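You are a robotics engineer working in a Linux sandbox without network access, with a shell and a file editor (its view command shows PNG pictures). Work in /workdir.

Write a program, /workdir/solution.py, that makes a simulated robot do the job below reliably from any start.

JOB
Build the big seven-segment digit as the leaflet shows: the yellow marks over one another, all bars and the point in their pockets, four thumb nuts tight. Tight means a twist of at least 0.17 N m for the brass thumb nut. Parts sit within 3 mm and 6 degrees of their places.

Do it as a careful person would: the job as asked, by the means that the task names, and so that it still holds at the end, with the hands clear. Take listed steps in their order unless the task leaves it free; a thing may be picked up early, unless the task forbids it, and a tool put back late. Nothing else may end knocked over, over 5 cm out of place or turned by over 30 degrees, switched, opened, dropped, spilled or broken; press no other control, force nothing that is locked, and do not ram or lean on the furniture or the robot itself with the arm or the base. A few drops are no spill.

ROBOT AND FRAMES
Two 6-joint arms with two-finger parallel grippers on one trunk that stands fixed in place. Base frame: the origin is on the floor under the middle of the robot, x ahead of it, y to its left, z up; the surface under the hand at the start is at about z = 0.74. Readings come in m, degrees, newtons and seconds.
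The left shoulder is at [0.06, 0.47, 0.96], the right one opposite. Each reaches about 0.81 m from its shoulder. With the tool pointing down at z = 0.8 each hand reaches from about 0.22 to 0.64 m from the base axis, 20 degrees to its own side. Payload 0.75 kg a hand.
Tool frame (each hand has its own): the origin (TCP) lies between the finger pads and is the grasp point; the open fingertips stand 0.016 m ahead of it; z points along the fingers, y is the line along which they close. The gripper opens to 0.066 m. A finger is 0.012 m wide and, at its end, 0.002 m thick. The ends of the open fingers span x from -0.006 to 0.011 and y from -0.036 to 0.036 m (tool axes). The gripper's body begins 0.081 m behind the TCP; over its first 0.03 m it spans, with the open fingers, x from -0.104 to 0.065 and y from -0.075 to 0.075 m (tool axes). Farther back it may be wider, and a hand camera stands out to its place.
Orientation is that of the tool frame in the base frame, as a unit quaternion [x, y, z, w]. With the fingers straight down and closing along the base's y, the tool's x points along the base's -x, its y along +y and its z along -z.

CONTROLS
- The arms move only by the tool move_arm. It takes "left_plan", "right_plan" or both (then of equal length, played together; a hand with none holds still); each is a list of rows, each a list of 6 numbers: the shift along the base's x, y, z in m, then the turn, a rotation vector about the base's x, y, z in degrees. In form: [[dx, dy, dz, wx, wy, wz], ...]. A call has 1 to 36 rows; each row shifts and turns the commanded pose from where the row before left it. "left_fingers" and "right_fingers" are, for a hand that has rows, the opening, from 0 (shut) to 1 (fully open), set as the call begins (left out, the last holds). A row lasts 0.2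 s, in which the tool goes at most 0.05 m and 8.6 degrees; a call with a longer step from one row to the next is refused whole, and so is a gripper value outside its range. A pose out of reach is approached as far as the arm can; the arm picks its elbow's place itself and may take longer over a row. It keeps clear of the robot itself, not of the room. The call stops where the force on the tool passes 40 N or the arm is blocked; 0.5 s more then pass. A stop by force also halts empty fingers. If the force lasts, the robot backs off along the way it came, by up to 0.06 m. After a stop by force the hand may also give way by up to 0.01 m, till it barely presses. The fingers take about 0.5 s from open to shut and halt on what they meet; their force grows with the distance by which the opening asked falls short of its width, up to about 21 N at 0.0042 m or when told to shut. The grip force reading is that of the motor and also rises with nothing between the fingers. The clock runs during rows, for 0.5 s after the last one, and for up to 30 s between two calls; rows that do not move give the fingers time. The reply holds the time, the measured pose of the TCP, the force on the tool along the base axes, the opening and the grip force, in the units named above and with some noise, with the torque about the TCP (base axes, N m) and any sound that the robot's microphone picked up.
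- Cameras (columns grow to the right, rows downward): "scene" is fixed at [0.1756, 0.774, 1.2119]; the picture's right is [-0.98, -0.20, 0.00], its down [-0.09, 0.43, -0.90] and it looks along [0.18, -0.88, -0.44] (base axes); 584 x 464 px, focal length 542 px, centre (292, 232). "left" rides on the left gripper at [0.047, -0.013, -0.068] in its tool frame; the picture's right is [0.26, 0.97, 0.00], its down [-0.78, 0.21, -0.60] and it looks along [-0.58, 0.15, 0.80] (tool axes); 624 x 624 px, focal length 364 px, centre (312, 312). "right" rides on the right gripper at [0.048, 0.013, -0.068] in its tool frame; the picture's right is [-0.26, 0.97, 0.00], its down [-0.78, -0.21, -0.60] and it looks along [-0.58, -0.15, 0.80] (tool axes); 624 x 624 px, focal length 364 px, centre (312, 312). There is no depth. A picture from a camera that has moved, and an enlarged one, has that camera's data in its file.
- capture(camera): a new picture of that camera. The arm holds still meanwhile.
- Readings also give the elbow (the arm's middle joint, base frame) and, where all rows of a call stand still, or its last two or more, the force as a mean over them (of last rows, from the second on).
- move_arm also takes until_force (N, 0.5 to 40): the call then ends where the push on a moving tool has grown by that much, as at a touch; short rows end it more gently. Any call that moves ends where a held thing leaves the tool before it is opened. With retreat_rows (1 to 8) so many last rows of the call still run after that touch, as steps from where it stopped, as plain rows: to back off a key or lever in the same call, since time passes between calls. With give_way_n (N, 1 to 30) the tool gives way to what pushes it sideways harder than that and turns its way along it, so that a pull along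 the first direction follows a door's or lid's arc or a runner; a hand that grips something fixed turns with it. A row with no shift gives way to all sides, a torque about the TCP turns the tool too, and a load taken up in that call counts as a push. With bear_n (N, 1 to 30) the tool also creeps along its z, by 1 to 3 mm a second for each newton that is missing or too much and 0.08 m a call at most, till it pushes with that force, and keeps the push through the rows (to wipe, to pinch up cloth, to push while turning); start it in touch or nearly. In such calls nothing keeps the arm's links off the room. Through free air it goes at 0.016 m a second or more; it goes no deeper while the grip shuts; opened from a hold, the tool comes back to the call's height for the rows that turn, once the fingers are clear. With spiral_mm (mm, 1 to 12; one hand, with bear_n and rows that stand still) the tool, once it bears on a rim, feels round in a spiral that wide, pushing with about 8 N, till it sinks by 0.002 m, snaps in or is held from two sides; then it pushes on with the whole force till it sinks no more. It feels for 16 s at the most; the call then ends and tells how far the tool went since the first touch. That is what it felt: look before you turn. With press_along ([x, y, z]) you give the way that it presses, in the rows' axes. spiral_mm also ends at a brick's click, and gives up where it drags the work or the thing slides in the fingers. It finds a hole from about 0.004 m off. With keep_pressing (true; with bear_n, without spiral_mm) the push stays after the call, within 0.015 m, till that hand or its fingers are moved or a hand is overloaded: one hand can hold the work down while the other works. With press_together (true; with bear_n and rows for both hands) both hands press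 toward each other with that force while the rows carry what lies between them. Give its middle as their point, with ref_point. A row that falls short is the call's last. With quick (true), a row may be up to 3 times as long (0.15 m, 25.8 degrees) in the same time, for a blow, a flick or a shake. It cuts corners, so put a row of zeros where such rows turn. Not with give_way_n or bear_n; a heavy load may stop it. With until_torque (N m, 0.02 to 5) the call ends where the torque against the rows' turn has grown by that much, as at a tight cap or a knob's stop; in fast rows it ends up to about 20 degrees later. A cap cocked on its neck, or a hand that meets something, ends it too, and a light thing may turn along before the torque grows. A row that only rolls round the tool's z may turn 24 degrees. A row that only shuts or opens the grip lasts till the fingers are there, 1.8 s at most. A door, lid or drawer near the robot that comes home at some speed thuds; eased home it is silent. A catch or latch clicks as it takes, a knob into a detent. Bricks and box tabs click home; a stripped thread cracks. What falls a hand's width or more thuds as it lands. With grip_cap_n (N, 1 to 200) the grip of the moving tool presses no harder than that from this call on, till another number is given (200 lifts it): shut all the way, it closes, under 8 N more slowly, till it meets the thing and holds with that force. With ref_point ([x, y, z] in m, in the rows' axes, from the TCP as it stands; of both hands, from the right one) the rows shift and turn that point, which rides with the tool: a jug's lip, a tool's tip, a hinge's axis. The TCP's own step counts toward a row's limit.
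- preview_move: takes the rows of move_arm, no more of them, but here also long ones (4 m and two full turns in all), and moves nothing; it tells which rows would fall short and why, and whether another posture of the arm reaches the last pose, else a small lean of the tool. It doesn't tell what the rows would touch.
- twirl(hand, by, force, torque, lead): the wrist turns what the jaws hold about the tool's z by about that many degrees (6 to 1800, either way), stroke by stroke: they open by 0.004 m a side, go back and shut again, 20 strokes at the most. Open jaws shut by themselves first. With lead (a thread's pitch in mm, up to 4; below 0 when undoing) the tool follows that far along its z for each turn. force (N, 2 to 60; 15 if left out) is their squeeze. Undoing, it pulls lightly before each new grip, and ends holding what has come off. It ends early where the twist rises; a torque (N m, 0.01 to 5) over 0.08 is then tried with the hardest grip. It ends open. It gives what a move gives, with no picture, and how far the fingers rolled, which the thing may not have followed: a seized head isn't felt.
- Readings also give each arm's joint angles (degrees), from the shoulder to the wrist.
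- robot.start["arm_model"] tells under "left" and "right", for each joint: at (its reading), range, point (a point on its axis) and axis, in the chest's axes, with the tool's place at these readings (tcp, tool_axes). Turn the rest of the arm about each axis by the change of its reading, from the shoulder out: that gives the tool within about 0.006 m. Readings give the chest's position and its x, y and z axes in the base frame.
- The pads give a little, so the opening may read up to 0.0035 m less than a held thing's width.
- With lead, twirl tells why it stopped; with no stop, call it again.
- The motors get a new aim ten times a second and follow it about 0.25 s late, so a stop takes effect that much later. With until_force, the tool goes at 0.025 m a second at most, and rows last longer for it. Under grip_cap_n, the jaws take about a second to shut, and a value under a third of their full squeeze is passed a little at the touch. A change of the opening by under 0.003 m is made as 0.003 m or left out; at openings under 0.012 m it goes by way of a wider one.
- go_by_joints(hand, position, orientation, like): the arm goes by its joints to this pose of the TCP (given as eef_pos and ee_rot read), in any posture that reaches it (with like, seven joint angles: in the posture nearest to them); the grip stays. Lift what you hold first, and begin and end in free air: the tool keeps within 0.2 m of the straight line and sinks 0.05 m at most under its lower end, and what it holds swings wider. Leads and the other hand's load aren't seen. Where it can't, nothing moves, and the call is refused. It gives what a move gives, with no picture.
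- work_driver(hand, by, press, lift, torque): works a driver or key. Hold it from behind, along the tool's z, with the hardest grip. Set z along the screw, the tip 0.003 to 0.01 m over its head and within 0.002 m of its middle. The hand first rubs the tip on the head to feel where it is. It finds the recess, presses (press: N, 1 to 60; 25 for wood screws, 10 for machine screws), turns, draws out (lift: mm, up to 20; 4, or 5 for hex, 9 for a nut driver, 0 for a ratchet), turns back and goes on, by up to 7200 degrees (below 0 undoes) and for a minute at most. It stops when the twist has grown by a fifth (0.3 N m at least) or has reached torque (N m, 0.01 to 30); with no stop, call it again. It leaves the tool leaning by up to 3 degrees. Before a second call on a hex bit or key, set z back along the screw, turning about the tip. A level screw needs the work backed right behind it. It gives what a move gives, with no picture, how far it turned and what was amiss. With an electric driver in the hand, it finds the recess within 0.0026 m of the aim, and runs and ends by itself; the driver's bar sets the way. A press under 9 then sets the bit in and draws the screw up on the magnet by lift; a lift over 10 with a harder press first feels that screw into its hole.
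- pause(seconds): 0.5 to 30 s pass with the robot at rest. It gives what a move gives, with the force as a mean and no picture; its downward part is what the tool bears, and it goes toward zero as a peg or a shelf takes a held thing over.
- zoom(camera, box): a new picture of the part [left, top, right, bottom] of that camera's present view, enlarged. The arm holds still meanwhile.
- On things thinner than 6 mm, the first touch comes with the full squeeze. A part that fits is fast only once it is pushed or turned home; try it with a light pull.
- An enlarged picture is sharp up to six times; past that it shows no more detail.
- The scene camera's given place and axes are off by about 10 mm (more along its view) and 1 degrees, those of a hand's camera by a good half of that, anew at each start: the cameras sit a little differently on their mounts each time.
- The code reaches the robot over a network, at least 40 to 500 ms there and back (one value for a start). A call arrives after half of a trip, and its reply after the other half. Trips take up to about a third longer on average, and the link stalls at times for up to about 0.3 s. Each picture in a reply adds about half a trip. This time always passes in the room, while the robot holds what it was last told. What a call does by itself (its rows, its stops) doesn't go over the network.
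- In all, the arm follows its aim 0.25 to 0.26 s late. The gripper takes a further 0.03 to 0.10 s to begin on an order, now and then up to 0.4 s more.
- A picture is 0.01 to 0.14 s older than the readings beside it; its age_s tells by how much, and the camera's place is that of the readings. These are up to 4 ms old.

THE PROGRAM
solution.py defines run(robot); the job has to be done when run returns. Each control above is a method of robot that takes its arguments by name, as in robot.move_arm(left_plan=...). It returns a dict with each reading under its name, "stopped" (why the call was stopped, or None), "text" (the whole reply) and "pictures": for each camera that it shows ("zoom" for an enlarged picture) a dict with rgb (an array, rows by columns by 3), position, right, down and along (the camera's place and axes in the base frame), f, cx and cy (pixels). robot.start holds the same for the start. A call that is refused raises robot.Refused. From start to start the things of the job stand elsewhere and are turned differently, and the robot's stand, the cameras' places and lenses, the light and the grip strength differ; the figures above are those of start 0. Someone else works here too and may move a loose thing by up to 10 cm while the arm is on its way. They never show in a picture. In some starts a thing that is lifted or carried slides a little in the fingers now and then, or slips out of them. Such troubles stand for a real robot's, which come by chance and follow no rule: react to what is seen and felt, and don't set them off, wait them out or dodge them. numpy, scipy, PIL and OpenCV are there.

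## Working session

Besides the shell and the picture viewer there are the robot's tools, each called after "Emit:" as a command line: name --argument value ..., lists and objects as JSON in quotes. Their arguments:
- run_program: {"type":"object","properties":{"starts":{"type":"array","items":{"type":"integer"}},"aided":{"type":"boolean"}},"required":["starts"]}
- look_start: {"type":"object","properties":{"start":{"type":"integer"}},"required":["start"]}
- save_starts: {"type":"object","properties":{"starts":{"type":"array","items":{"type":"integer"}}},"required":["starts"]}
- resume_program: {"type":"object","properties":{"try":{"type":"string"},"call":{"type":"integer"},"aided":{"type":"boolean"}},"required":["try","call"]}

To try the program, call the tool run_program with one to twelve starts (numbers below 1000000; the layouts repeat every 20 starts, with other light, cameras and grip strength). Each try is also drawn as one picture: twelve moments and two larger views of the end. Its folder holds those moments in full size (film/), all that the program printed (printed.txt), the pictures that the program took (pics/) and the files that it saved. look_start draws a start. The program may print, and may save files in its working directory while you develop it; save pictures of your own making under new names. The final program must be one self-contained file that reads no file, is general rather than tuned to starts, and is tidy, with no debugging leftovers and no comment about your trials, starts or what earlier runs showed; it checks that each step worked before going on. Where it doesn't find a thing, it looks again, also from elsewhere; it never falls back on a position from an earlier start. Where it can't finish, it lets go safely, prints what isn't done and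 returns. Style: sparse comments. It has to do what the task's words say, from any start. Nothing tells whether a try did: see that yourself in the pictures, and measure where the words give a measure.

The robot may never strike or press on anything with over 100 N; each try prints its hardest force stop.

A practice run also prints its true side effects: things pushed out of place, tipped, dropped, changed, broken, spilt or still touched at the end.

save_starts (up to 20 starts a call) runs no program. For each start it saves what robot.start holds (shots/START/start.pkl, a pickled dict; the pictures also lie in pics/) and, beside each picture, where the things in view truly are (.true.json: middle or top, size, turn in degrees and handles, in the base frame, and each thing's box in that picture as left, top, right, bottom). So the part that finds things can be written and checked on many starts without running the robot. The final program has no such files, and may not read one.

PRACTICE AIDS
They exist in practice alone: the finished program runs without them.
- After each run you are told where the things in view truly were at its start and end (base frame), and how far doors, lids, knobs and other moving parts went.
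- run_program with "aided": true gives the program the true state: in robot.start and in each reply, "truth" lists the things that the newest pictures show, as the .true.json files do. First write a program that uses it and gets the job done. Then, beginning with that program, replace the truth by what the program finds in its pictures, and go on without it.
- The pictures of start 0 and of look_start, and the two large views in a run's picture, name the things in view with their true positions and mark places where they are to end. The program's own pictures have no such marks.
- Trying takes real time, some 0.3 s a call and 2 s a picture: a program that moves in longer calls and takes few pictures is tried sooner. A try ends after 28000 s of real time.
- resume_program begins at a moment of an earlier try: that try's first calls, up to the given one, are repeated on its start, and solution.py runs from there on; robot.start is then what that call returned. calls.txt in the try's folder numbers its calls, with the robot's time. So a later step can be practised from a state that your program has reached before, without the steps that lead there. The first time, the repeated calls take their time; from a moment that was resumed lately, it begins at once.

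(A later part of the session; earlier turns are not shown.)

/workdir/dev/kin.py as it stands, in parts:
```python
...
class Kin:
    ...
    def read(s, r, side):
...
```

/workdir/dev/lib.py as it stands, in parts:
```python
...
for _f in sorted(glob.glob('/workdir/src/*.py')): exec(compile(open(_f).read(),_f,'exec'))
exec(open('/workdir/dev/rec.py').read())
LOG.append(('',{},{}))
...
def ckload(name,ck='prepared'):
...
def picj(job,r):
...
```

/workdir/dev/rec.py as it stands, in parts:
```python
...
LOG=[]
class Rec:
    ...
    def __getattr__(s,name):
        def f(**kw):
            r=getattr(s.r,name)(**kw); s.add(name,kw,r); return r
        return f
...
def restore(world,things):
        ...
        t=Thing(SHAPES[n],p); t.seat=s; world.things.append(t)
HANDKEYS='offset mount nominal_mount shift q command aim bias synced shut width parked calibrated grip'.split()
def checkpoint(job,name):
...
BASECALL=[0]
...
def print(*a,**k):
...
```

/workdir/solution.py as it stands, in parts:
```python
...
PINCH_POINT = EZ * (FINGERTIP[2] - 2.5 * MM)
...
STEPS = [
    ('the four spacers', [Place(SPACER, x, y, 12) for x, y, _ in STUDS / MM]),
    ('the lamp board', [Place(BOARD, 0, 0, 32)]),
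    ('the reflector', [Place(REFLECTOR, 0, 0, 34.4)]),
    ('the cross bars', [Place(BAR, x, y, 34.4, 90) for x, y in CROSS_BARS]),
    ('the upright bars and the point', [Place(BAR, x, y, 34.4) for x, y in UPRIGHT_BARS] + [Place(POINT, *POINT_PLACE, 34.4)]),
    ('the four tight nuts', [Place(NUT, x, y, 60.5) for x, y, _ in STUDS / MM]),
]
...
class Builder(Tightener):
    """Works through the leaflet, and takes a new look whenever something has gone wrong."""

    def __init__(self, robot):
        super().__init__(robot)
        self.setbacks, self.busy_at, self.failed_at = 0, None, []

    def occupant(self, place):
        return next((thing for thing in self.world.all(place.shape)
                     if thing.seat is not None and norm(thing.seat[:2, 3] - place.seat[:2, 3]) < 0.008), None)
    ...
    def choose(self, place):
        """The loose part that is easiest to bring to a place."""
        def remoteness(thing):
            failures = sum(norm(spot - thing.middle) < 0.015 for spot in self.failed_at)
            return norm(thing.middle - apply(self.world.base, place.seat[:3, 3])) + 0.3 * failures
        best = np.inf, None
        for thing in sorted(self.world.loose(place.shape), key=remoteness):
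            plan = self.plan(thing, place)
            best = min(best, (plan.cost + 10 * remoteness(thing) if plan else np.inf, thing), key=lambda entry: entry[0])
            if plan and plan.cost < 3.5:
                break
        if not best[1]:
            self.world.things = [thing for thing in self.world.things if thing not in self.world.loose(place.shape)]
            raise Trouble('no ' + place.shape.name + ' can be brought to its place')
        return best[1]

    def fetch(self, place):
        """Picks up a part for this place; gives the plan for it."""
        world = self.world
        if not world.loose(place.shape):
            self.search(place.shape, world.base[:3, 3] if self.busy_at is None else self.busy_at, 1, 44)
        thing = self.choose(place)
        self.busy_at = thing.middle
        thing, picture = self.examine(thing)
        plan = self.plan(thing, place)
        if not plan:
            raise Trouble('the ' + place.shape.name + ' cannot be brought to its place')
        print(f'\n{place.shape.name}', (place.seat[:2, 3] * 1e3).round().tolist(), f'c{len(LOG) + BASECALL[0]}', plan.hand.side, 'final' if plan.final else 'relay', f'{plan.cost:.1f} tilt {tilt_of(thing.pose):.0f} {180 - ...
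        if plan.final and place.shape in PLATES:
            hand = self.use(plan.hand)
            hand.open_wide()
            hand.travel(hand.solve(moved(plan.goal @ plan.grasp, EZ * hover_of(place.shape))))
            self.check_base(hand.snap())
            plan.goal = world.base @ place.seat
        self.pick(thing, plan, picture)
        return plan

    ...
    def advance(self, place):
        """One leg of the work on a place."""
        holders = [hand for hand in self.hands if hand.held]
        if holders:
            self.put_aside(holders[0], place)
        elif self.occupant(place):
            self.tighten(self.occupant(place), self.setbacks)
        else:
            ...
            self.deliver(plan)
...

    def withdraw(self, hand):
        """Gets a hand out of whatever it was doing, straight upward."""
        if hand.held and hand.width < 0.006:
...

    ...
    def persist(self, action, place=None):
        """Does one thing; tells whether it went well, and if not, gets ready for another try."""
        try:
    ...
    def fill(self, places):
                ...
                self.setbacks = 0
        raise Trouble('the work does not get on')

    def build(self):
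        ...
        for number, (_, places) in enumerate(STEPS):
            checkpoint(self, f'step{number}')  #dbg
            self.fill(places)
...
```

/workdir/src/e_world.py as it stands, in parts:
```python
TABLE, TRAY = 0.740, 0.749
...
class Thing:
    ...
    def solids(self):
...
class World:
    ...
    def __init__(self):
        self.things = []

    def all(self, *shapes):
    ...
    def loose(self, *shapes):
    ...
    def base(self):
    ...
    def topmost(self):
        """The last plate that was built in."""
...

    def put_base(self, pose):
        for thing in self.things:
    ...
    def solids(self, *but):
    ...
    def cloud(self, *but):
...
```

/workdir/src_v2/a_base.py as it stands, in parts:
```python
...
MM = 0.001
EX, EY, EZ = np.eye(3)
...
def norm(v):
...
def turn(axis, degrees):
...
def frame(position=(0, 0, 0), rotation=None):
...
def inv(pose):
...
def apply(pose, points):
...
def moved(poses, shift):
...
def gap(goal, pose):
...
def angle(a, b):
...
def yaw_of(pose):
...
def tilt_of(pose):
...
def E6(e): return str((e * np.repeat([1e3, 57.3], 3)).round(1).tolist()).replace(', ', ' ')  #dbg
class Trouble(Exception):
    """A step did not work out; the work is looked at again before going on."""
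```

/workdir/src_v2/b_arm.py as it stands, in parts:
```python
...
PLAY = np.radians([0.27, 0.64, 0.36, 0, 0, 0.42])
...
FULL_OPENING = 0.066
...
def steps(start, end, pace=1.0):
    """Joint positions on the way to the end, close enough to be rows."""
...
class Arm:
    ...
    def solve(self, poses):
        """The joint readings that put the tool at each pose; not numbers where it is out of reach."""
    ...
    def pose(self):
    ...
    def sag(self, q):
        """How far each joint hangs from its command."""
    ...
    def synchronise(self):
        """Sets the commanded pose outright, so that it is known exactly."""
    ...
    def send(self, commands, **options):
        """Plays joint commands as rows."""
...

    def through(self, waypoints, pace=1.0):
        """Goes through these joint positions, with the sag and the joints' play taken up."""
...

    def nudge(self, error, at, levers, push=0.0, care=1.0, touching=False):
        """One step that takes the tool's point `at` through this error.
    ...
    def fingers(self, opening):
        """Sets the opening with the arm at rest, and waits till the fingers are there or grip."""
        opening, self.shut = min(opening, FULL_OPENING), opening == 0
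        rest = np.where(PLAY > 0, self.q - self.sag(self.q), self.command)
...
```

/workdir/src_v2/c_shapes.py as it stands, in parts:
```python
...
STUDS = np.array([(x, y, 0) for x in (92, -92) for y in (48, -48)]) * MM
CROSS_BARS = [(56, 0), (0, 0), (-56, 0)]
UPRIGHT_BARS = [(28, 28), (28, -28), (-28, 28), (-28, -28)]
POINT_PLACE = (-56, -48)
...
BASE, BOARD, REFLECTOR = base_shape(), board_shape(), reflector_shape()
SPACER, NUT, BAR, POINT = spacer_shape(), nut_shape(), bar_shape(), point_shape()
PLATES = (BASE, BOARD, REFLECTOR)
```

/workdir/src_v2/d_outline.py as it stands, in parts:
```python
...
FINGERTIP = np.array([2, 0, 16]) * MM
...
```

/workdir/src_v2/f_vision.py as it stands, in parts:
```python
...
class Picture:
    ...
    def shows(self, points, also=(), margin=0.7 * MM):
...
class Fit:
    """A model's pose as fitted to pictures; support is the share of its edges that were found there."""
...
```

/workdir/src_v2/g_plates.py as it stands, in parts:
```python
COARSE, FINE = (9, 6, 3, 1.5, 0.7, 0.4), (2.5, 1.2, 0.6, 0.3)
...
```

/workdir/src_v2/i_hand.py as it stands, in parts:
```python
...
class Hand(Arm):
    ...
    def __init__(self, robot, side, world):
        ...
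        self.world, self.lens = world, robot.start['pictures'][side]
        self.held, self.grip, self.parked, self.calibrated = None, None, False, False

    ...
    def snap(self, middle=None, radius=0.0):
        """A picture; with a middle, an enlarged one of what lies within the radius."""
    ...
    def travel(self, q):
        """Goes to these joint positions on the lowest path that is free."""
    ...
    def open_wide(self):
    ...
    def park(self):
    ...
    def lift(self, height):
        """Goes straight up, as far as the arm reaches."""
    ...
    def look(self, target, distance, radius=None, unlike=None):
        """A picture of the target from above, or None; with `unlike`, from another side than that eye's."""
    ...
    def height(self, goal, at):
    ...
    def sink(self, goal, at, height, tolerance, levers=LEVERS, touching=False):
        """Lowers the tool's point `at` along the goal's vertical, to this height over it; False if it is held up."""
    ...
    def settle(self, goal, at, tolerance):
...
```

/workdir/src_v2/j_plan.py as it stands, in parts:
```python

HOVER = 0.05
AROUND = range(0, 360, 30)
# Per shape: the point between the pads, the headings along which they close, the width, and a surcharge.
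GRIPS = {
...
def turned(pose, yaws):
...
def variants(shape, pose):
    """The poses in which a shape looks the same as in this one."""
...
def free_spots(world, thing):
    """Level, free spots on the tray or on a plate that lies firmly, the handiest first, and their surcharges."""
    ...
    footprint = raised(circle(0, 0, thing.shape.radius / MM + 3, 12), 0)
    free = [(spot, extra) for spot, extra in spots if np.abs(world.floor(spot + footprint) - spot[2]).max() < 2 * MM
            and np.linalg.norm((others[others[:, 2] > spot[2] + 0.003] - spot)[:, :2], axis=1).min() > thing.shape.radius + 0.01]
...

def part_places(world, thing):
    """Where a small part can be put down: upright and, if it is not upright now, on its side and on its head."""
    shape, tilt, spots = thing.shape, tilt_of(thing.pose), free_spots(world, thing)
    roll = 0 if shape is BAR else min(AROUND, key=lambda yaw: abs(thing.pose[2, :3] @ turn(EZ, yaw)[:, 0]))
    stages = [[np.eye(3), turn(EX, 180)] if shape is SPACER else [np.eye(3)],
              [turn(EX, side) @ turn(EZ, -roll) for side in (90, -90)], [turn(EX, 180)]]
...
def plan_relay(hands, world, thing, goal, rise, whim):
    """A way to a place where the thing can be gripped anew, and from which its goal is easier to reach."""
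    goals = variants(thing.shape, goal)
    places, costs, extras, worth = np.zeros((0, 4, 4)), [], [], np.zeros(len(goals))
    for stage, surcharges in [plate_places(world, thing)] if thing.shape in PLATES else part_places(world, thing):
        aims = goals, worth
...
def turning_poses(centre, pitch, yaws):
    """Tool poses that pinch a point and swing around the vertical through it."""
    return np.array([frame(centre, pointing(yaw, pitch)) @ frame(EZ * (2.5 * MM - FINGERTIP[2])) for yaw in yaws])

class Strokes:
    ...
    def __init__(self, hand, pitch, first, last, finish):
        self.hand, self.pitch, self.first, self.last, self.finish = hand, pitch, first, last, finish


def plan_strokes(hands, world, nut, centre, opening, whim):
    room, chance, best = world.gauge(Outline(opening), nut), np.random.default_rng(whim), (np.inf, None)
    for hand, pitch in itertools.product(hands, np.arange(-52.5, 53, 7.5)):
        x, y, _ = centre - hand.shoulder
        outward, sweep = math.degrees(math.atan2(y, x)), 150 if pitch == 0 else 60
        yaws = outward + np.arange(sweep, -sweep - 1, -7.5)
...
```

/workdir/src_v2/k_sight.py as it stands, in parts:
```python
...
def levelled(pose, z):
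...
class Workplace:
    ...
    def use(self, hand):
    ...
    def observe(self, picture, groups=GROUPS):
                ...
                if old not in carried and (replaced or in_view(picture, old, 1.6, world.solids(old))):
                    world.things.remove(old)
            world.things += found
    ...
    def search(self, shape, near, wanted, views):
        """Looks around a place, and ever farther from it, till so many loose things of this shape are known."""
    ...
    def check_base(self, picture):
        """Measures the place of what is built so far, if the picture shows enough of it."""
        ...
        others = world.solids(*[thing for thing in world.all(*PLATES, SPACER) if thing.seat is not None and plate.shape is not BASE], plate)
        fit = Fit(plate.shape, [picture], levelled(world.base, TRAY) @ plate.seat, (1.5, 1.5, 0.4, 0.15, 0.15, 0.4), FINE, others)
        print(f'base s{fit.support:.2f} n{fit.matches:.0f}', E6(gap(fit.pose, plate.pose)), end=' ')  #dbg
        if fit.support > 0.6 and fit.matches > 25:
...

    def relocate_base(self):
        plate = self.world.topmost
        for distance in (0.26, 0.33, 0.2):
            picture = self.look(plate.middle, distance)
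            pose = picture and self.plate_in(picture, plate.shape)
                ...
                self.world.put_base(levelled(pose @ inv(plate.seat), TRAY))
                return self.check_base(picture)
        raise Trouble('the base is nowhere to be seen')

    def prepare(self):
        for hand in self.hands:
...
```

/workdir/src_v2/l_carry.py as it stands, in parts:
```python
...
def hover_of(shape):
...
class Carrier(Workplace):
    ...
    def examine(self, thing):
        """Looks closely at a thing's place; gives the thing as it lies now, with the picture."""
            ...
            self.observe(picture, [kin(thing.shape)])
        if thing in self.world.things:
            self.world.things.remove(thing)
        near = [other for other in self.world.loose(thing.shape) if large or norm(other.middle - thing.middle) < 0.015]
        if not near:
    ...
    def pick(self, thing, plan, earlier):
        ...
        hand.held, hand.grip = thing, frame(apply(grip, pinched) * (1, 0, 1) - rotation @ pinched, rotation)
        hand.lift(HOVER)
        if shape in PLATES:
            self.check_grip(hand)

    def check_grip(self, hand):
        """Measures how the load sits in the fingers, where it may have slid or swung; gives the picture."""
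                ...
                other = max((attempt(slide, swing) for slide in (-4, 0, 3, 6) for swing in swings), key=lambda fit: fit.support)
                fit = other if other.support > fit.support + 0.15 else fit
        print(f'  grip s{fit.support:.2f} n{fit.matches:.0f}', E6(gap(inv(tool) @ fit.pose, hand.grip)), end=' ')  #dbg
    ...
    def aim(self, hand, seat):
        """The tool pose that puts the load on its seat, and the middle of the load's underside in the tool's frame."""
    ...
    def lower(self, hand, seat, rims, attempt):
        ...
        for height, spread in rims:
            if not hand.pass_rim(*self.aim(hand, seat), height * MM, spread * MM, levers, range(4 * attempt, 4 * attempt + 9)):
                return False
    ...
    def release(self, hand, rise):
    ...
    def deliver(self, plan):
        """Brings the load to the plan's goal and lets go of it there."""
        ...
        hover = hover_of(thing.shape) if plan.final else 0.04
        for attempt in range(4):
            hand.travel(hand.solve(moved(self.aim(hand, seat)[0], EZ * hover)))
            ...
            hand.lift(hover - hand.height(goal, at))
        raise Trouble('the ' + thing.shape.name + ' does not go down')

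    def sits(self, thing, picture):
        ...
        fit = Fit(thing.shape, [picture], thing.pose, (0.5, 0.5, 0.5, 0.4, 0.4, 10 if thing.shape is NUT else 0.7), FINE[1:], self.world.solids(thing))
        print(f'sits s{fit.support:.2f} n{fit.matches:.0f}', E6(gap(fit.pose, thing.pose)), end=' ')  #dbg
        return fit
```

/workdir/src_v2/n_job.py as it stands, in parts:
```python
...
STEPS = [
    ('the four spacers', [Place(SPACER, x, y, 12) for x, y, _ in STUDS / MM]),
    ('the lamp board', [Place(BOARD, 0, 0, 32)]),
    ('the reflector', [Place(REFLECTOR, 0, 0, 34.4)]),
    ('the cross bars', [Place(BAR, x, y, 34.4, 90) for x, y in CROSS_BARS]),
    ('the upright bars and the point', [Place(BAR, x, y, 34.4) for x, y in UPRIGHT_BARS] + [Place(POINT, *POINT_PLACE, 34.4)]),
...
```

View /workdir/view/a.jpg

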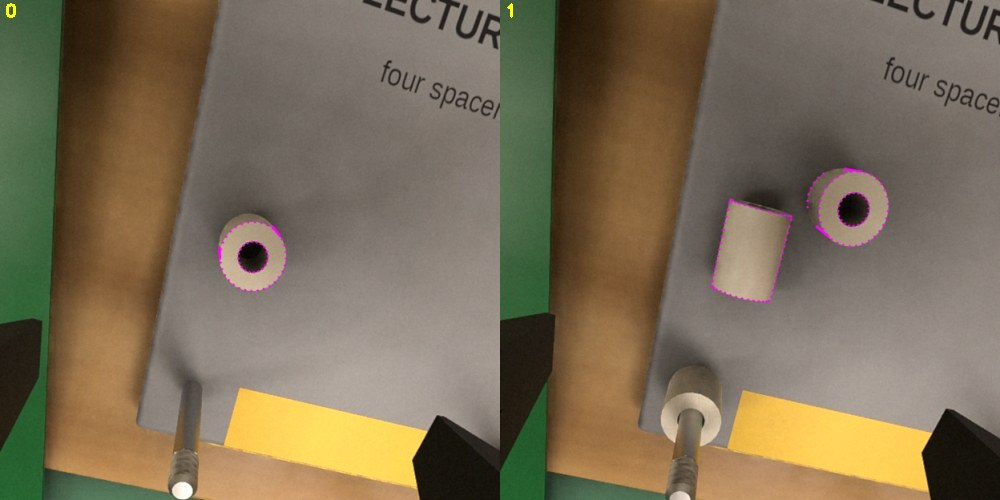

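```bash
cd /workdir/dev; cat > t_au.py <<'E'
from lib import *
import collections
S=collections.defaultdict(list)
for run in sys.argv[1:]:
    job,L,P=ckload('032_start'+run,'step0'); W=job.world
    for i,(nm,k,r) in enumerate(L):
        if not(60<i<1150 and r['pictures'] and 'side' in r and not r['held']): continue
        restore(W,r['things']); p=picj(job,r)
        top=W.topmost.shape
        for sn,(name,places) in enumerate(STEPS):
            if sn not in {BASE:(0,1),BOARD:(1,2),REFLECTOR:(2,3,4,5)}[top]: continue
            for pl in places:
                sh=pl.shape; pose=W.base@pl.seat; mid=apply(pose,sh.middle)
                there=[t for t in W.all(sh) if norm((t.middle-mid)[:2])<.012]
                if sh is NUT and there: pose=frame(np.r_[pose[:2,3],there[0].pose[2,3]])
                others=W.solids(*there)
                if norm(mid-p.eye)>.3: continue
                if p.shows(apply(pose,sh.cloud[::3]),[]).mean()<(.5 if sh in PLATES else .8): continue
                f=max((Fit(sh,[p],g,(.8,.8,2.5,2,2,8 if sh is NUT else 1),FINE,others) for g in (turned(pose,(0,10,20)) if sh is NUT else [pose])),key=lambda f:f.support)
                if f.support==0 or f.matches/f.support<20: continue
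                g=gap(f.pose,pose)
                S[sh.name,bool(there)].append((f.support,norm(g[:2])*1e3,abs(g[2])*1e3,tilt_of(f.pose),norm(mid-p.eye),i))
for k in sorted(S):
    a=np.array(S[k]); print(k,len(a),'sup',np.percentile(a[:,0],[0,5,50,95,100]),'lat',np.percentile(a[:,1],[50,95,100]),'dz',np.percentile(a[:,2],[50,95,100]),'tilt',np.percentile(a[:,3],[50,95,100]))
E
python3 t_au.py 200 204 215 > /tmp/a.txt & python3 t_au.py 210 203 202 > /tmp/b.txt; wait; cat /tmp/a.txt /tmp/b.txt
```

```text
('bar', False) 23 sup [0.06 0.06 0.13 0.23 0.26] lat [0.66 1.65 1.73] dz [1.98 4.71 7.46] tilt [1.99 3.65 3.84]
('bar', True) 54 sup [0.58 0.66 0.87 0.94 0.97] lat [0.75 2.17 2.43] dz [0.6  1.86 2.2 ] tilt [2.13 4.46 6.16]
('lamp board', False) 100 sup [0.05 0.09 0.12 0.17 0.19] lat [1.73 2.98 7.17] dz [ 3.57  7.85 11.64] tilt [3.34 7.4  7.78]
('lamp board', True) 5 sup [0.86 0.86 0.95 0.98 0.99] lat [0.37 0.68 0.75] dz [0.14 0.23 0.23] tilt [0.11 0.17 0.17]
('nut', False) 10 sup [0.11 0.11 0.2  0.33 0.38] lat [0.53 1.34 1.62] dz [1.95 5.   5.79] tilt [1.31 2.92 2.94]
('nut', True) 53 sup [0.83 0.84 0.89 0.93 0.95] lat [0.87 1.22 1.32] dz [0.14 0.4  0.91] tilt [0.2  0.5  1.42]
('point', False) 4 sup [0.04 0.04 0.06 0.06 0.06] lat [0.55 0.76 0.76] dz [1.22 2.06 2.07] tilt [0.69 1.38 1.49]
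('point', True) 1 sup [0.82 0.82 0.82 0.82 0.82] lat [0.72 0.72 0.72] dz [1.02 1.02 1.02] tilt [2.67 2.67 2.67]
('reflector', False) 5 sup [0.19 0.2  0.23 0.25 0.25] lat [1.36 3.15 3.36] dz [3.6  7.83 8.7 ] tilt [3.35 6.18 6.34]
('reflector', True) 8 sup [0.79 0.82 0.95 0.97 0.98] lat [0.51 0.71 0.71] dz [0.06 0.29 0.37] tilt [0.17 0.21 0.22]
('spacer', False) 145 sup [0.07 0.13 0.27 0.44 0.56] lat [1.58 4.64 5.14] dz [1.39 4.26 6.59] tilt [2.52 5.67 7.67]
('spacer', True) 250 sup [0.59 0.66 0.74 0.81 0.85] lat [0.59 1.93 2.45] dz [1.42 2.94 5.23] tilt [0.76 2.11 9.31]
('bar', False) 24 sup [0.07 0.07 0.1  0.27 0.28] lat [0.9  1.72 1.87] dz [ 1.97  8.07 10.91] tilt [2.57 4.47 5.6 ]
('bar', True) 67 sup [0.7  0.73 0.89 1.   1.  ] lat [0.72 1.69 1.98] dz [0.69 1.89 3.07] tilt [1.68 3.71 4.59]
('lamp board', False) 4 sup [0.07 0.07 0.1  0.11 0.11] lat [1.15 2.03 2.1 ] dz [1.78 6.49 7.19] tilt [2.86 3.93 4.03]
('lamp board', True) 4 sup [0.92 0.92 0.96 0.99 0.99] lat [0.23 0.39 0.42] dz [0.1  0.42 0.46] tilt [0.17 0.22 0.23]
('nut', False) 28 sup [0.03 0.05 0.13 0.3  0.36] lat [0.52 2.5  2.84] dz [2.01 6.88 7.83] tilt [1.82 5.91 6.8 ]
('nut', True) 41 sup [0.37 0.41 0.63 0.86 0.91] lat [1.68 3.5  4.54] dz [0.48 1.17 2.16] tilt [ 1.04  7.37 14.46]
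('point', False) 2 sup [0.06 0.06 0.07 0.07 0.08] lat [0.45 0.5  0.51] dz [1.59 2.25 2.32] tilt [1.   1.05 1.06]
('point', True) 2 sup [0.84 0.85 0.89 0.94 0.95] lat [0.72 1.15 1.2 ] dz [0.28 0.43 0.45] tilt [2.03 2.12 2.13]
('reflector', False) 3 sup [0.17 0.17 0.17 0.2  0.21] lat [1.53 1.56 1.57] dz [2.97 3.29 3.33] tilt [7.15 7.52 7.56]
('reflector', True) 11 sup [0.81 0.84 0.94 0.96 0.97] lat [0.51 1.   1.02] dz [0.15 0.3  0.3 ] tilt [0.1  0.21 0.23]
('spacer', False) 5 sup [0.07 0.08 0.18 0.21 0.21] lat [2.2  3.46 3.6 ] dz [0.65 4.35 5.22] tilt [4.46 5.55 5.63]
('spacer', True) 24 sup [0.61 0.67 0.76 0.84 0.87] lat [0.6  1.52 2.83] dz [0.97 1.72 1.98] tilt [0.58 3.24 7.6 ]
```

```bash
cd /workdir; python3 - <<'E'
def sub(f,a,b,n=1):
    s=open(f).read(); assert s.count(a)>=1,(f,a); open(f,'w').write(s.replace(a,b,n))
# arm
s=open('src/b_arm.py').read()
a=s.index("    def through("); b=s.index("    def nudge(")
s=s[:a]+'''    def resting_command(self):
        return np.where(PLAY > 0, self.q - self.sag(self.q), self.command)

    def grip_option(self, opening):
        self.shut = opening == 0
        return {self.side + '_fingers': float(min(opening / FULL_OPENING, 1))}

    def through(self, waypoints, pace=1.0, play=(PLAY, PLAY), opening=None):
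        """Goes through these joint positions, with the sag and the joints' play (backward, forward) taken up."""
        commands = [self.command] + [self.resting_command()] * 3 * (opening is not None)
        for before, q in zip([self.q, *waypoints], waypoints):
            way = np.clip((q - before) / np.radians(0.1), -1, 1)
            commands += steps(commands[-1], q - self.sag(q) + way * np.where(way < 0, *play), pace)
        self.send(commands[1:] + commands[-1:], **({} if opening is None else self.grip_option(opening)))

'''+s[b:]
a=s.index("        opening, self.shut = min(")
s=s[:a]+'''        rest = self.resting_command()
        for _ in range(4):
            self.send([rest] * 2, **self.grip_option(opening))
            if abs(self.width - min(opening, FULL_OPENING)) < 0.004 or (self.shut and self.squeeze > 12):
                return
'''
open('src/b_arm.py','w').write(s)
# world
sub('src/e_world.py',"        self.things = []\n","        self.things, self.failures = [], []\n")
sub('src/e_world.py',"    def put_base(self, pose):","""    def forget(self, *things):
        self.things = [thing for thing in self.things if thing not in things]

    def failures_near(self, point, radius):
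        return sum(norm((spot - point)[:2]) < radius for spot in self.failures)

    def put_base(self, pose):""")
sub('src/i_hand.py',"self.held, self.grip, self.parked, self.calibrated = None, None, False, False","self.held, self.grip, self.origin, self.parked, self.calibrated = None, None, None, False, False")
# planner
sub('src/j_plan.py',"    free = [(spot, extra) for spot, extra in spots if np.abs(","    free = [(spot, extra + 6 * world.failures_near(spot, 0.03)) for spot, extra in spots\n            if np.abs(")
sub('src/j_plan.py','''def part_places(world, thing):
    """Where a small part can be put down: upright and, if it is not upright now, on its side and on its head."""
    shape, tilt, spots = thing.shape, tilt_of(thing.pose), free_spots(world, thing)
    roll = 0 if shape is BAR else min(AROUND, key=lambda yaw: abs(thing.pose[2, :3] @ turn(EZ, yaw)[:, 0]))
''','''def part_places(world, thing, grip):
    """Where a small part can be put down: upright and, if need be, on its side and on its head."""
    shape, spots = thing.shape, free_spots(world, thing)
    tilt = tilt_of(thing.pose) if grip is None else angle(grip[:3, 2], -EZ)
    level = np.cross(thing.pose[2, :3], EZ) if grip is None else grip[1, :3]
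    roll = 0 if shape is BAR else max(AROUND, key=lambda yaw: level @ turn(EZ, yaw)[:, 0])
''')
sub('src/j_plan.py',"    goals = variants(thing.shape, goal)\n    places, costs,","    goals, grip = variants(thing.shape, goal), next((hand.grip for hand in hands if hand.held is thing), None)\n    places, costs,")
sub('src/j_plan.py',"else part_places(world, thing):","else part_places(world, thing, grip):")
sub('src/j_plan.py',"frame(EZ * (2.5 * MM - FINGERTIP[2])) for yaw in yaws])","frame(-PINCH_POINT) for yaw in yaws])")
sub('src/j_plan.py',"HOVER = 0.05\n","HOVER = 0.05\nPINCH_POINT = EZ * 9 * MM\n")
sub('src/j_plan.py',"        self.hand, self.pitch, self.first, self.last, self.finish = hand, pitch, first, last, finish\n",'''        self.hand, self.pitch, self.first, self.last, self.finish = hand, pitch, first, last, finish
        self.play = np.array([PLAY, PLAY])

    def next(self, free, firm):
        """The first and last heading of a stroke, with so many degrees to go that are sure to be free."""
        end, span = (self.last, free) if free > 60 else (self.finish, 30 if firm else 60)
        return end + (min(span, self.first - end) + 0.1) // 15 * 15, end
''')
# sight
sub('src/k_sight.py','''        fit = Fit(plate.shape, [picture], levelled(world.base, TRAY) @ plate.seat, (1.5, 1.5, 0.4, 0.15, 0.15, 0.4), FINE, others)
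''','''        guess = levelled(world.base, TRAY) @ plate.seat
        fit = Fit(plate.shape, [picture], guess, (1.5, 1.5, 0.4, 0.15, 0.15, 0.4), FINE, others)
        if 0 < fit.support < 0.7:
            wider = Fit(plate.shape, [picture], guess, (5, 5, 0.4, 0.15, 0.15, 1.5), COARSE[1:] + FINE[1:], others)
            fit = wider if wider.support > max(fit.support + 0.12, 0.7) else fit
''')
sub('src/k_sight.py',"                    world.things.remove(old)","                    world.forget(old)")
# carry
f='src/l_carry.py'
sub(f,"        if thing in self.world.things:\n            self.world.things.remove(thing)\n","        self.world.forget(thing)\n")
sub(f,"            self.world.things.remove(thing)\n","            self.world.forget(thing)\n")
sub(f,"        hand.lift(HOVER)\n        if shape in PLATES:","        hand.origin = hand.pose\n        hand.lift(HOVER)\n        if shape in PLATES:")
sub(f,"other.support > fit.support + 0.15 else fit","other.support > max(fit.support + 0.15, 0.6) else fit")
sub(f,"range(4 * attempt, 4 * attempt + 9)","range(4 * attempt, 4 * attempt + 8)")
sub(f,"        self.check_grip(hand)\n        error = hand.error(*self.aim(hand, seat))","""        if rims and thing.shape is SPACER:
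            return hand.height(goal, at) < 0.02
        self.check_grip(hand)
        error = hand.error(*self.aim(hand, seat))""")
sub(f,"        for attempt in range(4):","        for attempt in range(3 if plan.final else 2):")
s=open(f).read(); a=s.index("        raise Trouble('the ' + thing.shape.name + ' does not go down')")
s=s[:a]+'''        world.failures.append(plan.goal[:3, 3])
        raise Trouble('the ' + thing.shape.name + ' does not go down')

    def put_back(self, hand):
        """Sets the load down where it was taken from or, if there is no way back, right below."""
        goal = hand.origin
        try:
            hand.travel(hand.solve(moved(goal, EZ * HOVER)))
        except Trouble:
            goal = moved(hand.pose, EZ * (goal[2, 3] - hand.pose[2, 3]))
        with contextlib.suppress(Trouble):
            hand.sink(goal, FINGERTIP, 0.0, 2 * MM)
        self.release(hand, HOVER)
'''
open(f,'w').write(s)
E
cat > src/m_nuts.py <<'E'


NUT_SEAT, THREAD_TOP, THREAD_PITCH = 0.0545, 0.0605, 0.001
SURELY_FREE, SURELY_DOWN = 5.3 * 360, 9 * 360
PINCH, STROKE_OPENING = 0.008, 0.04
FIRM_TWIST, FIRM_STROKES = 0.2, 3


def turning_done(nut):
    """The most that a nut at this height can have been turned, in degrees."""
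    return max(THREAD_TOP + 1.3 * MM - nut.seat[2, 3], 0) / THREAD_PITCH * 360


class Tightener(Carrier):
    """Screws nuts down, stroke by stroke; a leaning hand swings around the stud."""

    def sight_nut(self, nut, picture):
        """Measures a nut's height on its stud, and follows the tray if that has crept."""
        others = self.world.solids(nut)
        fit = max((Fit(NUT, [picture], guess, (1, 1, 1, 0.3, 0.3, 8), FINE, others) for guess in turned(nut.pose, (0, 10, 20))),
                  key=lambda fit: fit.support)
        print(f'nut s{fit.support:.2f}', (gap(fit.pose, nut.pose)[:3] * 1e3).round(1), f'z{(fit.pose[2, 3] - TRAY) * 1e3:.1f}', end=' ')  #dbg
        if fit.support > 0.55:
            shift = gap(fit.pose, nut.pose)[:3]
            nut.seat = moved(nut.seat, shift * EZ)
            self.world.put_base(moved(self.world.base, shift * (1, 1, 0)))
        return fit.support > 0.55

    def swing(self, strokes, nut, start, end, opening=None):
        """Swings the hand around the nut from one heading to another; gives the joint positions on the way."""
        yaws = np.linspace(start, end, 2 + int(abs(end - start) / (6.1 if strokes.pitch else 7.1)))
        way = strokes.hand.solve(turning_poses(apply(nut.pose, EZ * PINCH), strokes.pitch, yaws))
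        strokes.hand.through(way[1:], 3, strokes.play, opening)
        return way

    def swing_back(self, strokes, nut, start, end):
        """Swings with open fingers, and learns from it how far the arm's joints stay behind."""
        way = self.swing(strokes, nut, start, end, STROKE_OPENING)
        for joint, (step, short) in enumerate(zip(way[-1, :3] - way[-2, :3], way[-1] - strokes.hand.q)):
            if abs(step) > np.radians(0.15):
                entry = int(step > 0), joint
                strokes.play[entry] = np.clip(strokes.play[entry] + 0.6 * short * np.sign(step), 0, np.radians(2))

    def stroke(self, strokes, nut, start, end):
        """Grips and turns; tells whether the nut held against it, by its twist or by forcing the hand aside."""
        hand, centre = strokes.hand, apply(nut.pose, EZ * PINCH)
        print(E6(hand.error(turning_poses(centre, strokes.pitch, [start])[0], PINCH_POINT)), end=' ')  #dbg
        hand.settle(turning_poses(centre, strokes.pitch, [start])[0], PINCH_POINT, 2.5 * MM)
        hand.fingers(0)
        if abs(hand.width - 0.023) > 0.003:
            raise Trouble('the nut was missed')
        before = apply(hand.pose, PINCH_POINT)
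        nut.turned += start - end
        nut.seat[2, 3] = max(nut.seat[2, 3] - (start - end) / 360 * THREAD_PITCH, min(nut.seat[2, 3], NUT_SEAT))
        self.world.put_base(self.world.base)
        self.swing(strokes, nut, start, end)
        twist = hand.torque[2] + np.cross(hand.pose[:3, 3] - centre, hand.force)[2]
        aside = norm((apply(hand.pose, PINCH_POINT) - before)[:2])
        print(f'tw {twist:.2f} as {aside * 1e3:.1f} w{hand.width * 1e3:.1f}', E6(hand.error(turning_poses(centre, strokes.pitch, [end])[0], PINCH_POINT)), hand.force, np.degrees(strokes.play[[1, 0], [1, 2]]), end=' ')  #dbg
        if hand.width < 0.019:
            raise Trouble('the fingers slipped off the nut')
        return twist > FIRM_TWIST or aside > 3.5 * MM

    def tighten(self, nut, whim):
        low = apply(self.world.base, np.r_[nut.seat[:2, 3], NUT_SEAT + PINCH])
        strokes = plan_strokes(self.hands, self.world, nut, low, STROKE_OPENING, whim)
        if not strokes:
            raise Trouble('no hand can turn the nut')
        hand, yaw = self.use(strokes.hand), strokes.finish
        print('\nstrokes', hand.side, strokes.pitch, round(strokes.first - strokes.last), round(strokes.finish - strokes.last), f'c{len(LOG) + BASECALL[0]}', (self.world.base[:2, 3] * 1e3).round(1), round(yaw_of(self.world.base), 1))  #dbg
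        hand.fingers(STROKE_OPENING)
        hand.travel(hand.solve(turning_poses(low + EZ * 0.035, strokes.pitch, [yaw])[0]))
        picture = hand.snap()
        self.check_base(picture)
        if not self.sight_nut(nut, picture):
            raise Trouble('the nut is not on its stud')
        hand.sink(turning_poses(apply(nut.pose, EZ * PINCH), strokes.pitch, [yaw])[0], PINCH_POINT, 0.0, 1.5 * MM)
        firm, sighted = 0, nut.turned
        while firm < FIRM_STROKES and nut.turned < SURELY_DOWN:
            free = min(SURELY_FREE - nut.turned, ((nut.seat[2, 3] - NUT_SEAT) / THREAD_PITCH + 0.5) * 360)
            start, end = strokes.next(free, firm)
            print('\n  ', round(nut.turned), end=' ')  #dbg
            self.swing_back(strokes, nut, yaw, start)
            if nut.turned - sighted >= 200 or firm:
                self.sight_nut(nut, hand.snap())
                print([(x['yaw'], x['centre'][2]) for x in LOG[-1][2].get('truth', []) if 'nut' in x['name'] and norm(np.array(x['centre']) - nut.middle) < .03], end='')  #dbg
                sighted = nut.turned
            held = self.stroke(strokes, nut, start, end) and free <= 60
            firm, yaw = max(firm + (1 if held else -1), 0), end
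        hand.fingers(STROKE_OPENING)
        hand.lift(0.04)
        picture = hand.snap()
        self.sight_nut(nut, picture)
        print('firm', firm)  #dbg
        nut.tight = nut.seat[2, 3] < NUT_SEAT + 3 * MM
        if not nut.tight:
            nut.turned = turning_done(nut)
            raise Trouble('the nut has not run down its thread')
        self.check_base(picture)
E
cat > src/n_job.py <<'E'


class Place:
    def __init__(self, shape, x, y, z, yaw=0):
        self.shape, self.seat = shape, frame(np.array([x, y, z]) * MM, turn(EZ, yaw))


# The leaflet's steps; within a step the far places come first, while there is most room for a leaning hand.
STEPS = [
    ('the four spacers', [Place(SPACER, x, y, 12) for x, y, _ in STUDS / MM]),
    ('the lamp board', [Place(BOARD, 0, 0, 32)]),
    ('the reflector', [Place(REFLECTOR, 0, 0, 34.4)]),
    ('the cross bars', [Place(BAR, x, y, 34.4, 90) for x, y in CROSS_BARS]),
    ('the upright bars and the point', [Place(BAR, x, y, 34.4) for x, y in UPRIGHT_BARS] + [Place(POINT, *POINT_PLACE, 34.4)]),
    ('the four tight nuts', [Place(NUT, x, y, THREAD_TOP / MM) for x, y, _ in STUDS / MM]),
]
PATIENCE = 14
MISHAPS = (Trouble, ValueError, IndexError, cv2.error)


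class Inspector(Tightener):
    """Keeps track of which places are filled."""

    def occupant(self, place):
        return next((thing for thing in self.world.all(place.shape)
                     if thing.seat is not None and norm(thing.seat[:2, 3] - place.seat[:2, 3]) < 0.008), None)

    def done(self, place):
        thing = self.occupant(place)
        return thing is not None and (thing.shape is not NUT or thing.tight)

    def missing(self, shape):
        return sum(place.shape is shape and not self.occupant(place) for _, places in STEPS for place in places)

    def things_at(self, place):
        spot = apply(self.world.base, place.seat[:3, 3])
        return [thing for thing in self.world.all(place.shape) if place.shape in PLATES or norm((thing.middle - spot)[:2]) < 0.012]

    def seat_shown(self, place, picture):
        """The seat on which a picture shows a part in this place, or None, and how well the part's edges were found."""
        shape, world = place.shape, self.world
        seats = [seat for drop in (0, 3, 6) for seat in turned(moved(place.seat, -EZ * drop * MM), (0, 10, 20))]
        spread, others = (0.8, 0.8, 2.5, 2, 2, 8 if shape is NUT else 1), world.solids(*self.things_at(place))
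        fit = max((Fit(shape, [picture], world.base @ seat, spread, FINE, others) for seat in (seats if shape is NUT else seats[:1])),
                  key=lambda fit: fit.support)
        off = gap(inv(world.base) @ fit.pose, place.seat)
        print(f'sits s{fit.support:.2f} n{fit.matches:.0f}', E6(off), end=' ')  #dbg
        seen = fit.support > 0.57 and fit.matches > 15 and norm(off[:2]) < 3 * MM
        level = tilt_of(fit.pose) < (2 if shape in PLATES else 7) and (shape in (SPACER, NUT) or abs(off[2]) < 3.2 * MM)
        return moved(place.seat, EZ * off[2] * (shape is NUT)) if seen and level else None, fit

    def audit(self, place, picture=None):
        """Finds out whether a place is filled, from this picture or from close by, and notes it."""
        world, large = self.world, place.shape in PLATES
        seat, fit = self.seat_shown(place, picture) if picture else (None, None)
        middle, eye = apply(world.base @ place.seat, place.shape.middle), None
        for _ in range(2):
            picture = seat is None and self.look(middle, 0.26 if large else 0.16, unlike=eye)
            if picture:
                if not large:
                    self.check_base(picture)
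                (seat, fit), eye = self.seat_shown(place, picture), picture.eye
                if 0 < fit.support < 0.35 and fit.matches > 30 * fit.support:
                    break
        thing = self.occupant(place)
        if seat is None:
            world.forget(thing)
        elif thing is None:
            world.forget(*self.things_at(place))
            thing = Thing(place.shape, world.base @ seat)
            thing.seat = seat
            thing.turned = turning_done(thing)
            world.things.append(thing)
        return seat is not None

    def review(self, places):
        """Looks over these places once more; any that turns out empty is open again."""
        picture = self.look(self.world.topmost.middle, 0.22)
        if picture:
            self.check_base(picture)
        for place in places:
            self.audit(place, picture)


class Builder(Inspector):
    """Works through the leaflet, and takes a new look whenever something has gone wrong."""

    def __init__(self, robot):
        super().__init__(robot)
        self.setbacks, self.busy_at = 0, None

    def plan(self, thing, place, planner=plan_next):
        return planner(self.hands, self.world, thing, self.world.base @ place.seat, hover_of(thing.shape) + 0.008, self.setbacks)

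    def choose(self, place):
        """The loose part that is easiest to bring to a place."""
        world, best = self.world, (np.inf, None)

        def remoteness(thing):
            return norm(thing.middle - apply(world.base, place.seat[:3, 3])) + 0.3 * world.failures_near(thing.middle, 0.015)
        for thing in sorted(world.loose(place.shape), key=remoteness):
            plan = self.plan(thing, place)
            best = min(best, (plan.cost + 10 * remoteness(thing) if plan else np.inf, thing), key=lambda entry: entry[0])
            if plan and plan.cost < 3.5:
                break
        if not best[1] and not world.loose(place.shape):
            raise Trouble('no ' + place.shape.name + ' is to be found')
        return best[1] or min(world.loose(place.shape), key=remoteness)

    def fetch(self, place):
        """Picks up a part for this place; gives the plan for it."""
        world = self.world
        if not world.loose(place.shape):
            self.search(place.shape, world.base[:3, 3] if self.busy_at is None else self.busy_at, 1, 44)
        thing = self.choose(place)
        self.busy_at = thing.middle
        thing, picture = self.examine(thing)
        plan = self.plan(thing, place)
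        if not plan:
            world.forget(thing)
            raise Trouble('the ' + place.shape.name + ' cannot be brought to its place')
        print(f'\n{place.shape.name}', (place.seat[:2, 3] * 1e3).round().tolist(), f'c{len(LOG) + BASECALL[0]}', plan.hand.side, 'final' if plan.final else 'relay', f'{plan.cost:.1f} tilt {tilt_of(thing.pose):.0f} {180 - tilt_of(thing.pose @ plan.grasp):.0f},{180 - tilt_of(plan.goal @ plan.grasp):.0f}', end=' ')  #dbg
        if plan.final and place.shape in PLATES:
            hand = self.use(plan.hand)
            hand.open_wide()
            hand.travel(hand.solve(moved(plan.goal @ plan.grasp, EZ * hover_of(place.shape))))
            self.check_base(hand.snap())
            plan.goal = world.base @ place.seat
        self.pick(thing, plan, picture)
        return plan

    def put_aside(self, hand, place):
        plan = self.setbacks % 3 and self.plan(hand.held, place, plan_relay)
        if plan:
            self.deliver(plan)
        else:
            self.put_back(hand)

    def advance(self, place):
        """One leg of the work on a place."""
        holders = [hand for hand in self.hands if hand.held]
        if holders:
            self.put_aside(holders[0], place)
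        elif self.occupant(place):
            self.tighten(self.occupant(place), self.setbacks)
        else:
            plan = self.fetch(place)
            self.deliver(plan)
            if plan.final and not self.audit(place, plan.hand.snap()):
                self.busy_at = plan.goal[:3, 3]
                raise Trouble('the ' + place.shape.name + ' does not sit in its place')

    def withdraw(self, hand):
        """Gets a hand out of whatever it was doing, straight upward."""
        if hand.held and hand.width < 0.006:
            self.world.forget(hand.held)
            hand.held, self.busy_at = None, hand.pose[:3, 3] * (1, 1, 0) + EZ * TRAY
        with contextlib.suppress(Trouble):
            if hand.shut and not hand.held and hand.width > 0.006:
                hand.fingers(hand.width + 0.012)
        with contextlib.suppress(Trouble):
            hand.lift(TRAY + 0.11 - apply(hand.pose, FINGERTIP)[2])
        if not hand.synced:
            hand.synchronise()

    def recover(self, place):
        for hand in self.hands:
            self.withdraw(hand)
        if place and not any(hand.held for hand in self.hands):
            if self.relocate_base() or place.shape in PLATES:
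                self.audit(place)
            if self.busy_at is not None and not self.occupant(place):
                self.world.failures.append(self.busy_at)
                self.search(place.shape, self.busy_at, self.missing(place.shape), 5)

    def persist(self, action, place=None):
        """Does one thing; tells whether it went well, and if not, gets ready for another try."""
        try:
            action()
            return True
        except MISHAPS as trouble:
            print('\nTROUBLE', str(trouble)[:90], f'c{len(LOG) + BASECALL[0]}', '' if isinstance(trouble, Trouble) else __import__('traceback').format_exc()[-700:])  #dbg
            self.setbacks += 1
            if self.setbacks > PATIENCE:
                raise Trouble(str(trouble)) from trouble
            with contextlib.suppress(*MISHAPS):
                self.recover(place)
            return False

    def fill(self, places):
        for _ in range(12 * len(places) + PATIENCE):
            waiting = [place for place in places if not self.done(place)]
            if not waiting:
                return
            place = waiting[self.setbacks // 4 % len(waiting)]
            if self.persist(lambda: self.advance(place), place) and self.done(place):
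                self.setbacks = 0
        raise Trouble('the work does not get on')

    def build(self):
        while not self.persist(self.prepare):
            pass
        for number, (_, places) in enumerate(STEPS):
            checkpoint(self, f'step{number}')  #dbg
            self.fill(places)
        on_top = [place for _, places in STEPS[3:] for place in places]
        for _ in range(3):
            print('\nreview', f'c{len(LOG) + BASECALL[0]}')  #dbg
            if self.persist(lambda: self.review(on_top), on_top[0]) and all(map(self.done, on_top)):
                return
            self.fill(on_top)

    def finish(self):
        """Leaves both hands empty and clear of the work."""
        for hand in self.hands:
            with contextlib.suppress(*MISHAPS):
                self.withdraw(hand)
                if hand.held:
                    self.put_back(hand)
            with contextlib.suppress(*MISHAPS):
                hand.park()
E
cat > src/z_run.py <<'E'


def run(robot):
    job = Builder(robot)
    try:
        job.build()
    except Trouble as trouble:
        print('Stopped:', trouble)
    finally:
        job.finish()
    left = [name for name, places in STEPS if not all(map(job.done, places))]
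    print('Not done: ' + ', '.join(left) if left else 'The digit is built and its four nuts are tight.')
E
python3 - <<'E'
def sub(f,a,b,n=1):
    s=open(f).read(); assert s.count(a)>=1,(f,a); open(f,'w').write(s.replace(a,b,n))
f='/workdir/src/k_sight.py'
sub(f,'''    def relocate_base(self):
        plate = self.world.topmost
''','''    def relocate_base(self):
        """Finds what is built so far anew; tells whether it did."""
        plate = self.world.topmost
''')
sub(f,'''                return self.check_base(picture)
        raise Trouble('the base is nowhere to be seen')
''','''                self.check_base(picture)
                return True
        return False
''')
sub('/workdir/dev/rec.py',"parked calibrated grip'","parked calibrated grip origin'")
sub('/workdir/dev/rec.py',"            r=getattr(s.r,name)(**kw);","            if len(LOG)==CAP[0]: LOG.append(LOG[-1]); raise Capped()\n            r=getattr(s.r,name)(**kw);")
sub('/workdir/dev/rec.py',"LOG=[]\n","LOG=[]\nCAP=[2200]\nclass Capped(Exception): pass\n")
E
cat > dev/full.py <<'E'
def main(robot):
    job=Builder(robot)
    try: job.build()
    except (Trouble,Capped) as e: print('GAVE UP',repr(e))
    job.finish()
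    print('\nLEFT',[n for n,ps in STEPS if not all(job.done(p) for p in ps)],len(LOG),'calls')
E
cat dev/p2.py
```

```text
from lib import *
def chain(t,goal,rise):
    t0=time.time(); out=[]; keep=t.pose
    for leg in range(5):
        p=plan_next(H,W,t,goal,rise,0)
        if not p: out.append('FAIL'); break
        out.append(f"{p.hand.side[0]}{p.cost:.1f}/{180-tilt_of(t.pose@p.grasp):.0f},{180-tilt_of(p.goal@p.grasp):.0f}"+('' if p.final else '@%d,%d'%tuple(apply(inv(W.base),apply(p.goal,t.shape.middle))[:2]*1e3)))
        if p.final: break
        t.pose=p.goal
    t.pose=keep
    return '>'.join(out)+(f'[{time.time()-t0:.0f}s]' if time.time()-t0>4 else '')
for n in RUNS:
    if len(sys.argv)>1 and n.split('start')[1] not in sys.argv[1:]: continue
    A,plates,P,L=cal_cached(n); W=World(); restore(W,pickle.load(open(f'../runs/{n}/world.pkl','rb'))); H=list(A.values())
    print(n,W.base[:2,3])
    S=sorted(W.all(SPACER),key=lambda t:-tilt_of(t.pose))
    for t in S[:1]+S[-1:]: print('  sp',round(tilt_of(t.pose)),*[chain(t,W.base@frame(s+EZ*.012),.09) for s in STUDS])
    for t,u in zip(S,STUDS): t.seat=frame(u+EZ*.012); t.pose=W.base@t.seat
    for t in S[4:]: W.things.remove(t)
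    for sh,z in ((BOARD,.032),(REFLECTOR,.0344)):
        t=W.all(sh)[0]; print('  ',sh.name,chain(t,W.base@frame(EZ*z),.06),end=''); t.seat=frame(EZ*z); t.pose=W.base@t.seat
    B=W.all(BAR); print('\n  bars',end=' ')
    for i,(x,y) in enumerate(CROSS_BARS+UPRIGHT_BARS+[POINT_PLACE]):
        t=B[i%len(B)] if i<7 else W.all(POINT)[0]; seat=frame((x*MM,y*MM,.0344),turn(EZ,90*(i<3))); print(chain(t,W.base@seat,.05),end=' ')
        u=Thing(t.shape,W.base@seat); u.seat=seat; W.things.append(u)
    t=max(W.all(NUT),key=lambda t:tilt_of(t.pose)); print('\n  nut',round(tilt_of(t.pose)),*[chain(t,W.base@frame(s+EZ*.0605),.04) for s in STUDS])
    print('  strokes',end=' ')
    for s in STUDS:
        u=Thing(NUT,W.base@frame(s+EZ*.0545)); u.seat=np.eye(4); W.things.append(u)
        k=plan_strokes(H,W,u,apply(u.pose,EZ*.0085),.04,0); print(k and f'{k.hand.side[0]} {k.pitch} {k.first-k.last:.0f} {k.finish-k.last:.0f}',end=' | ')
    print()
```

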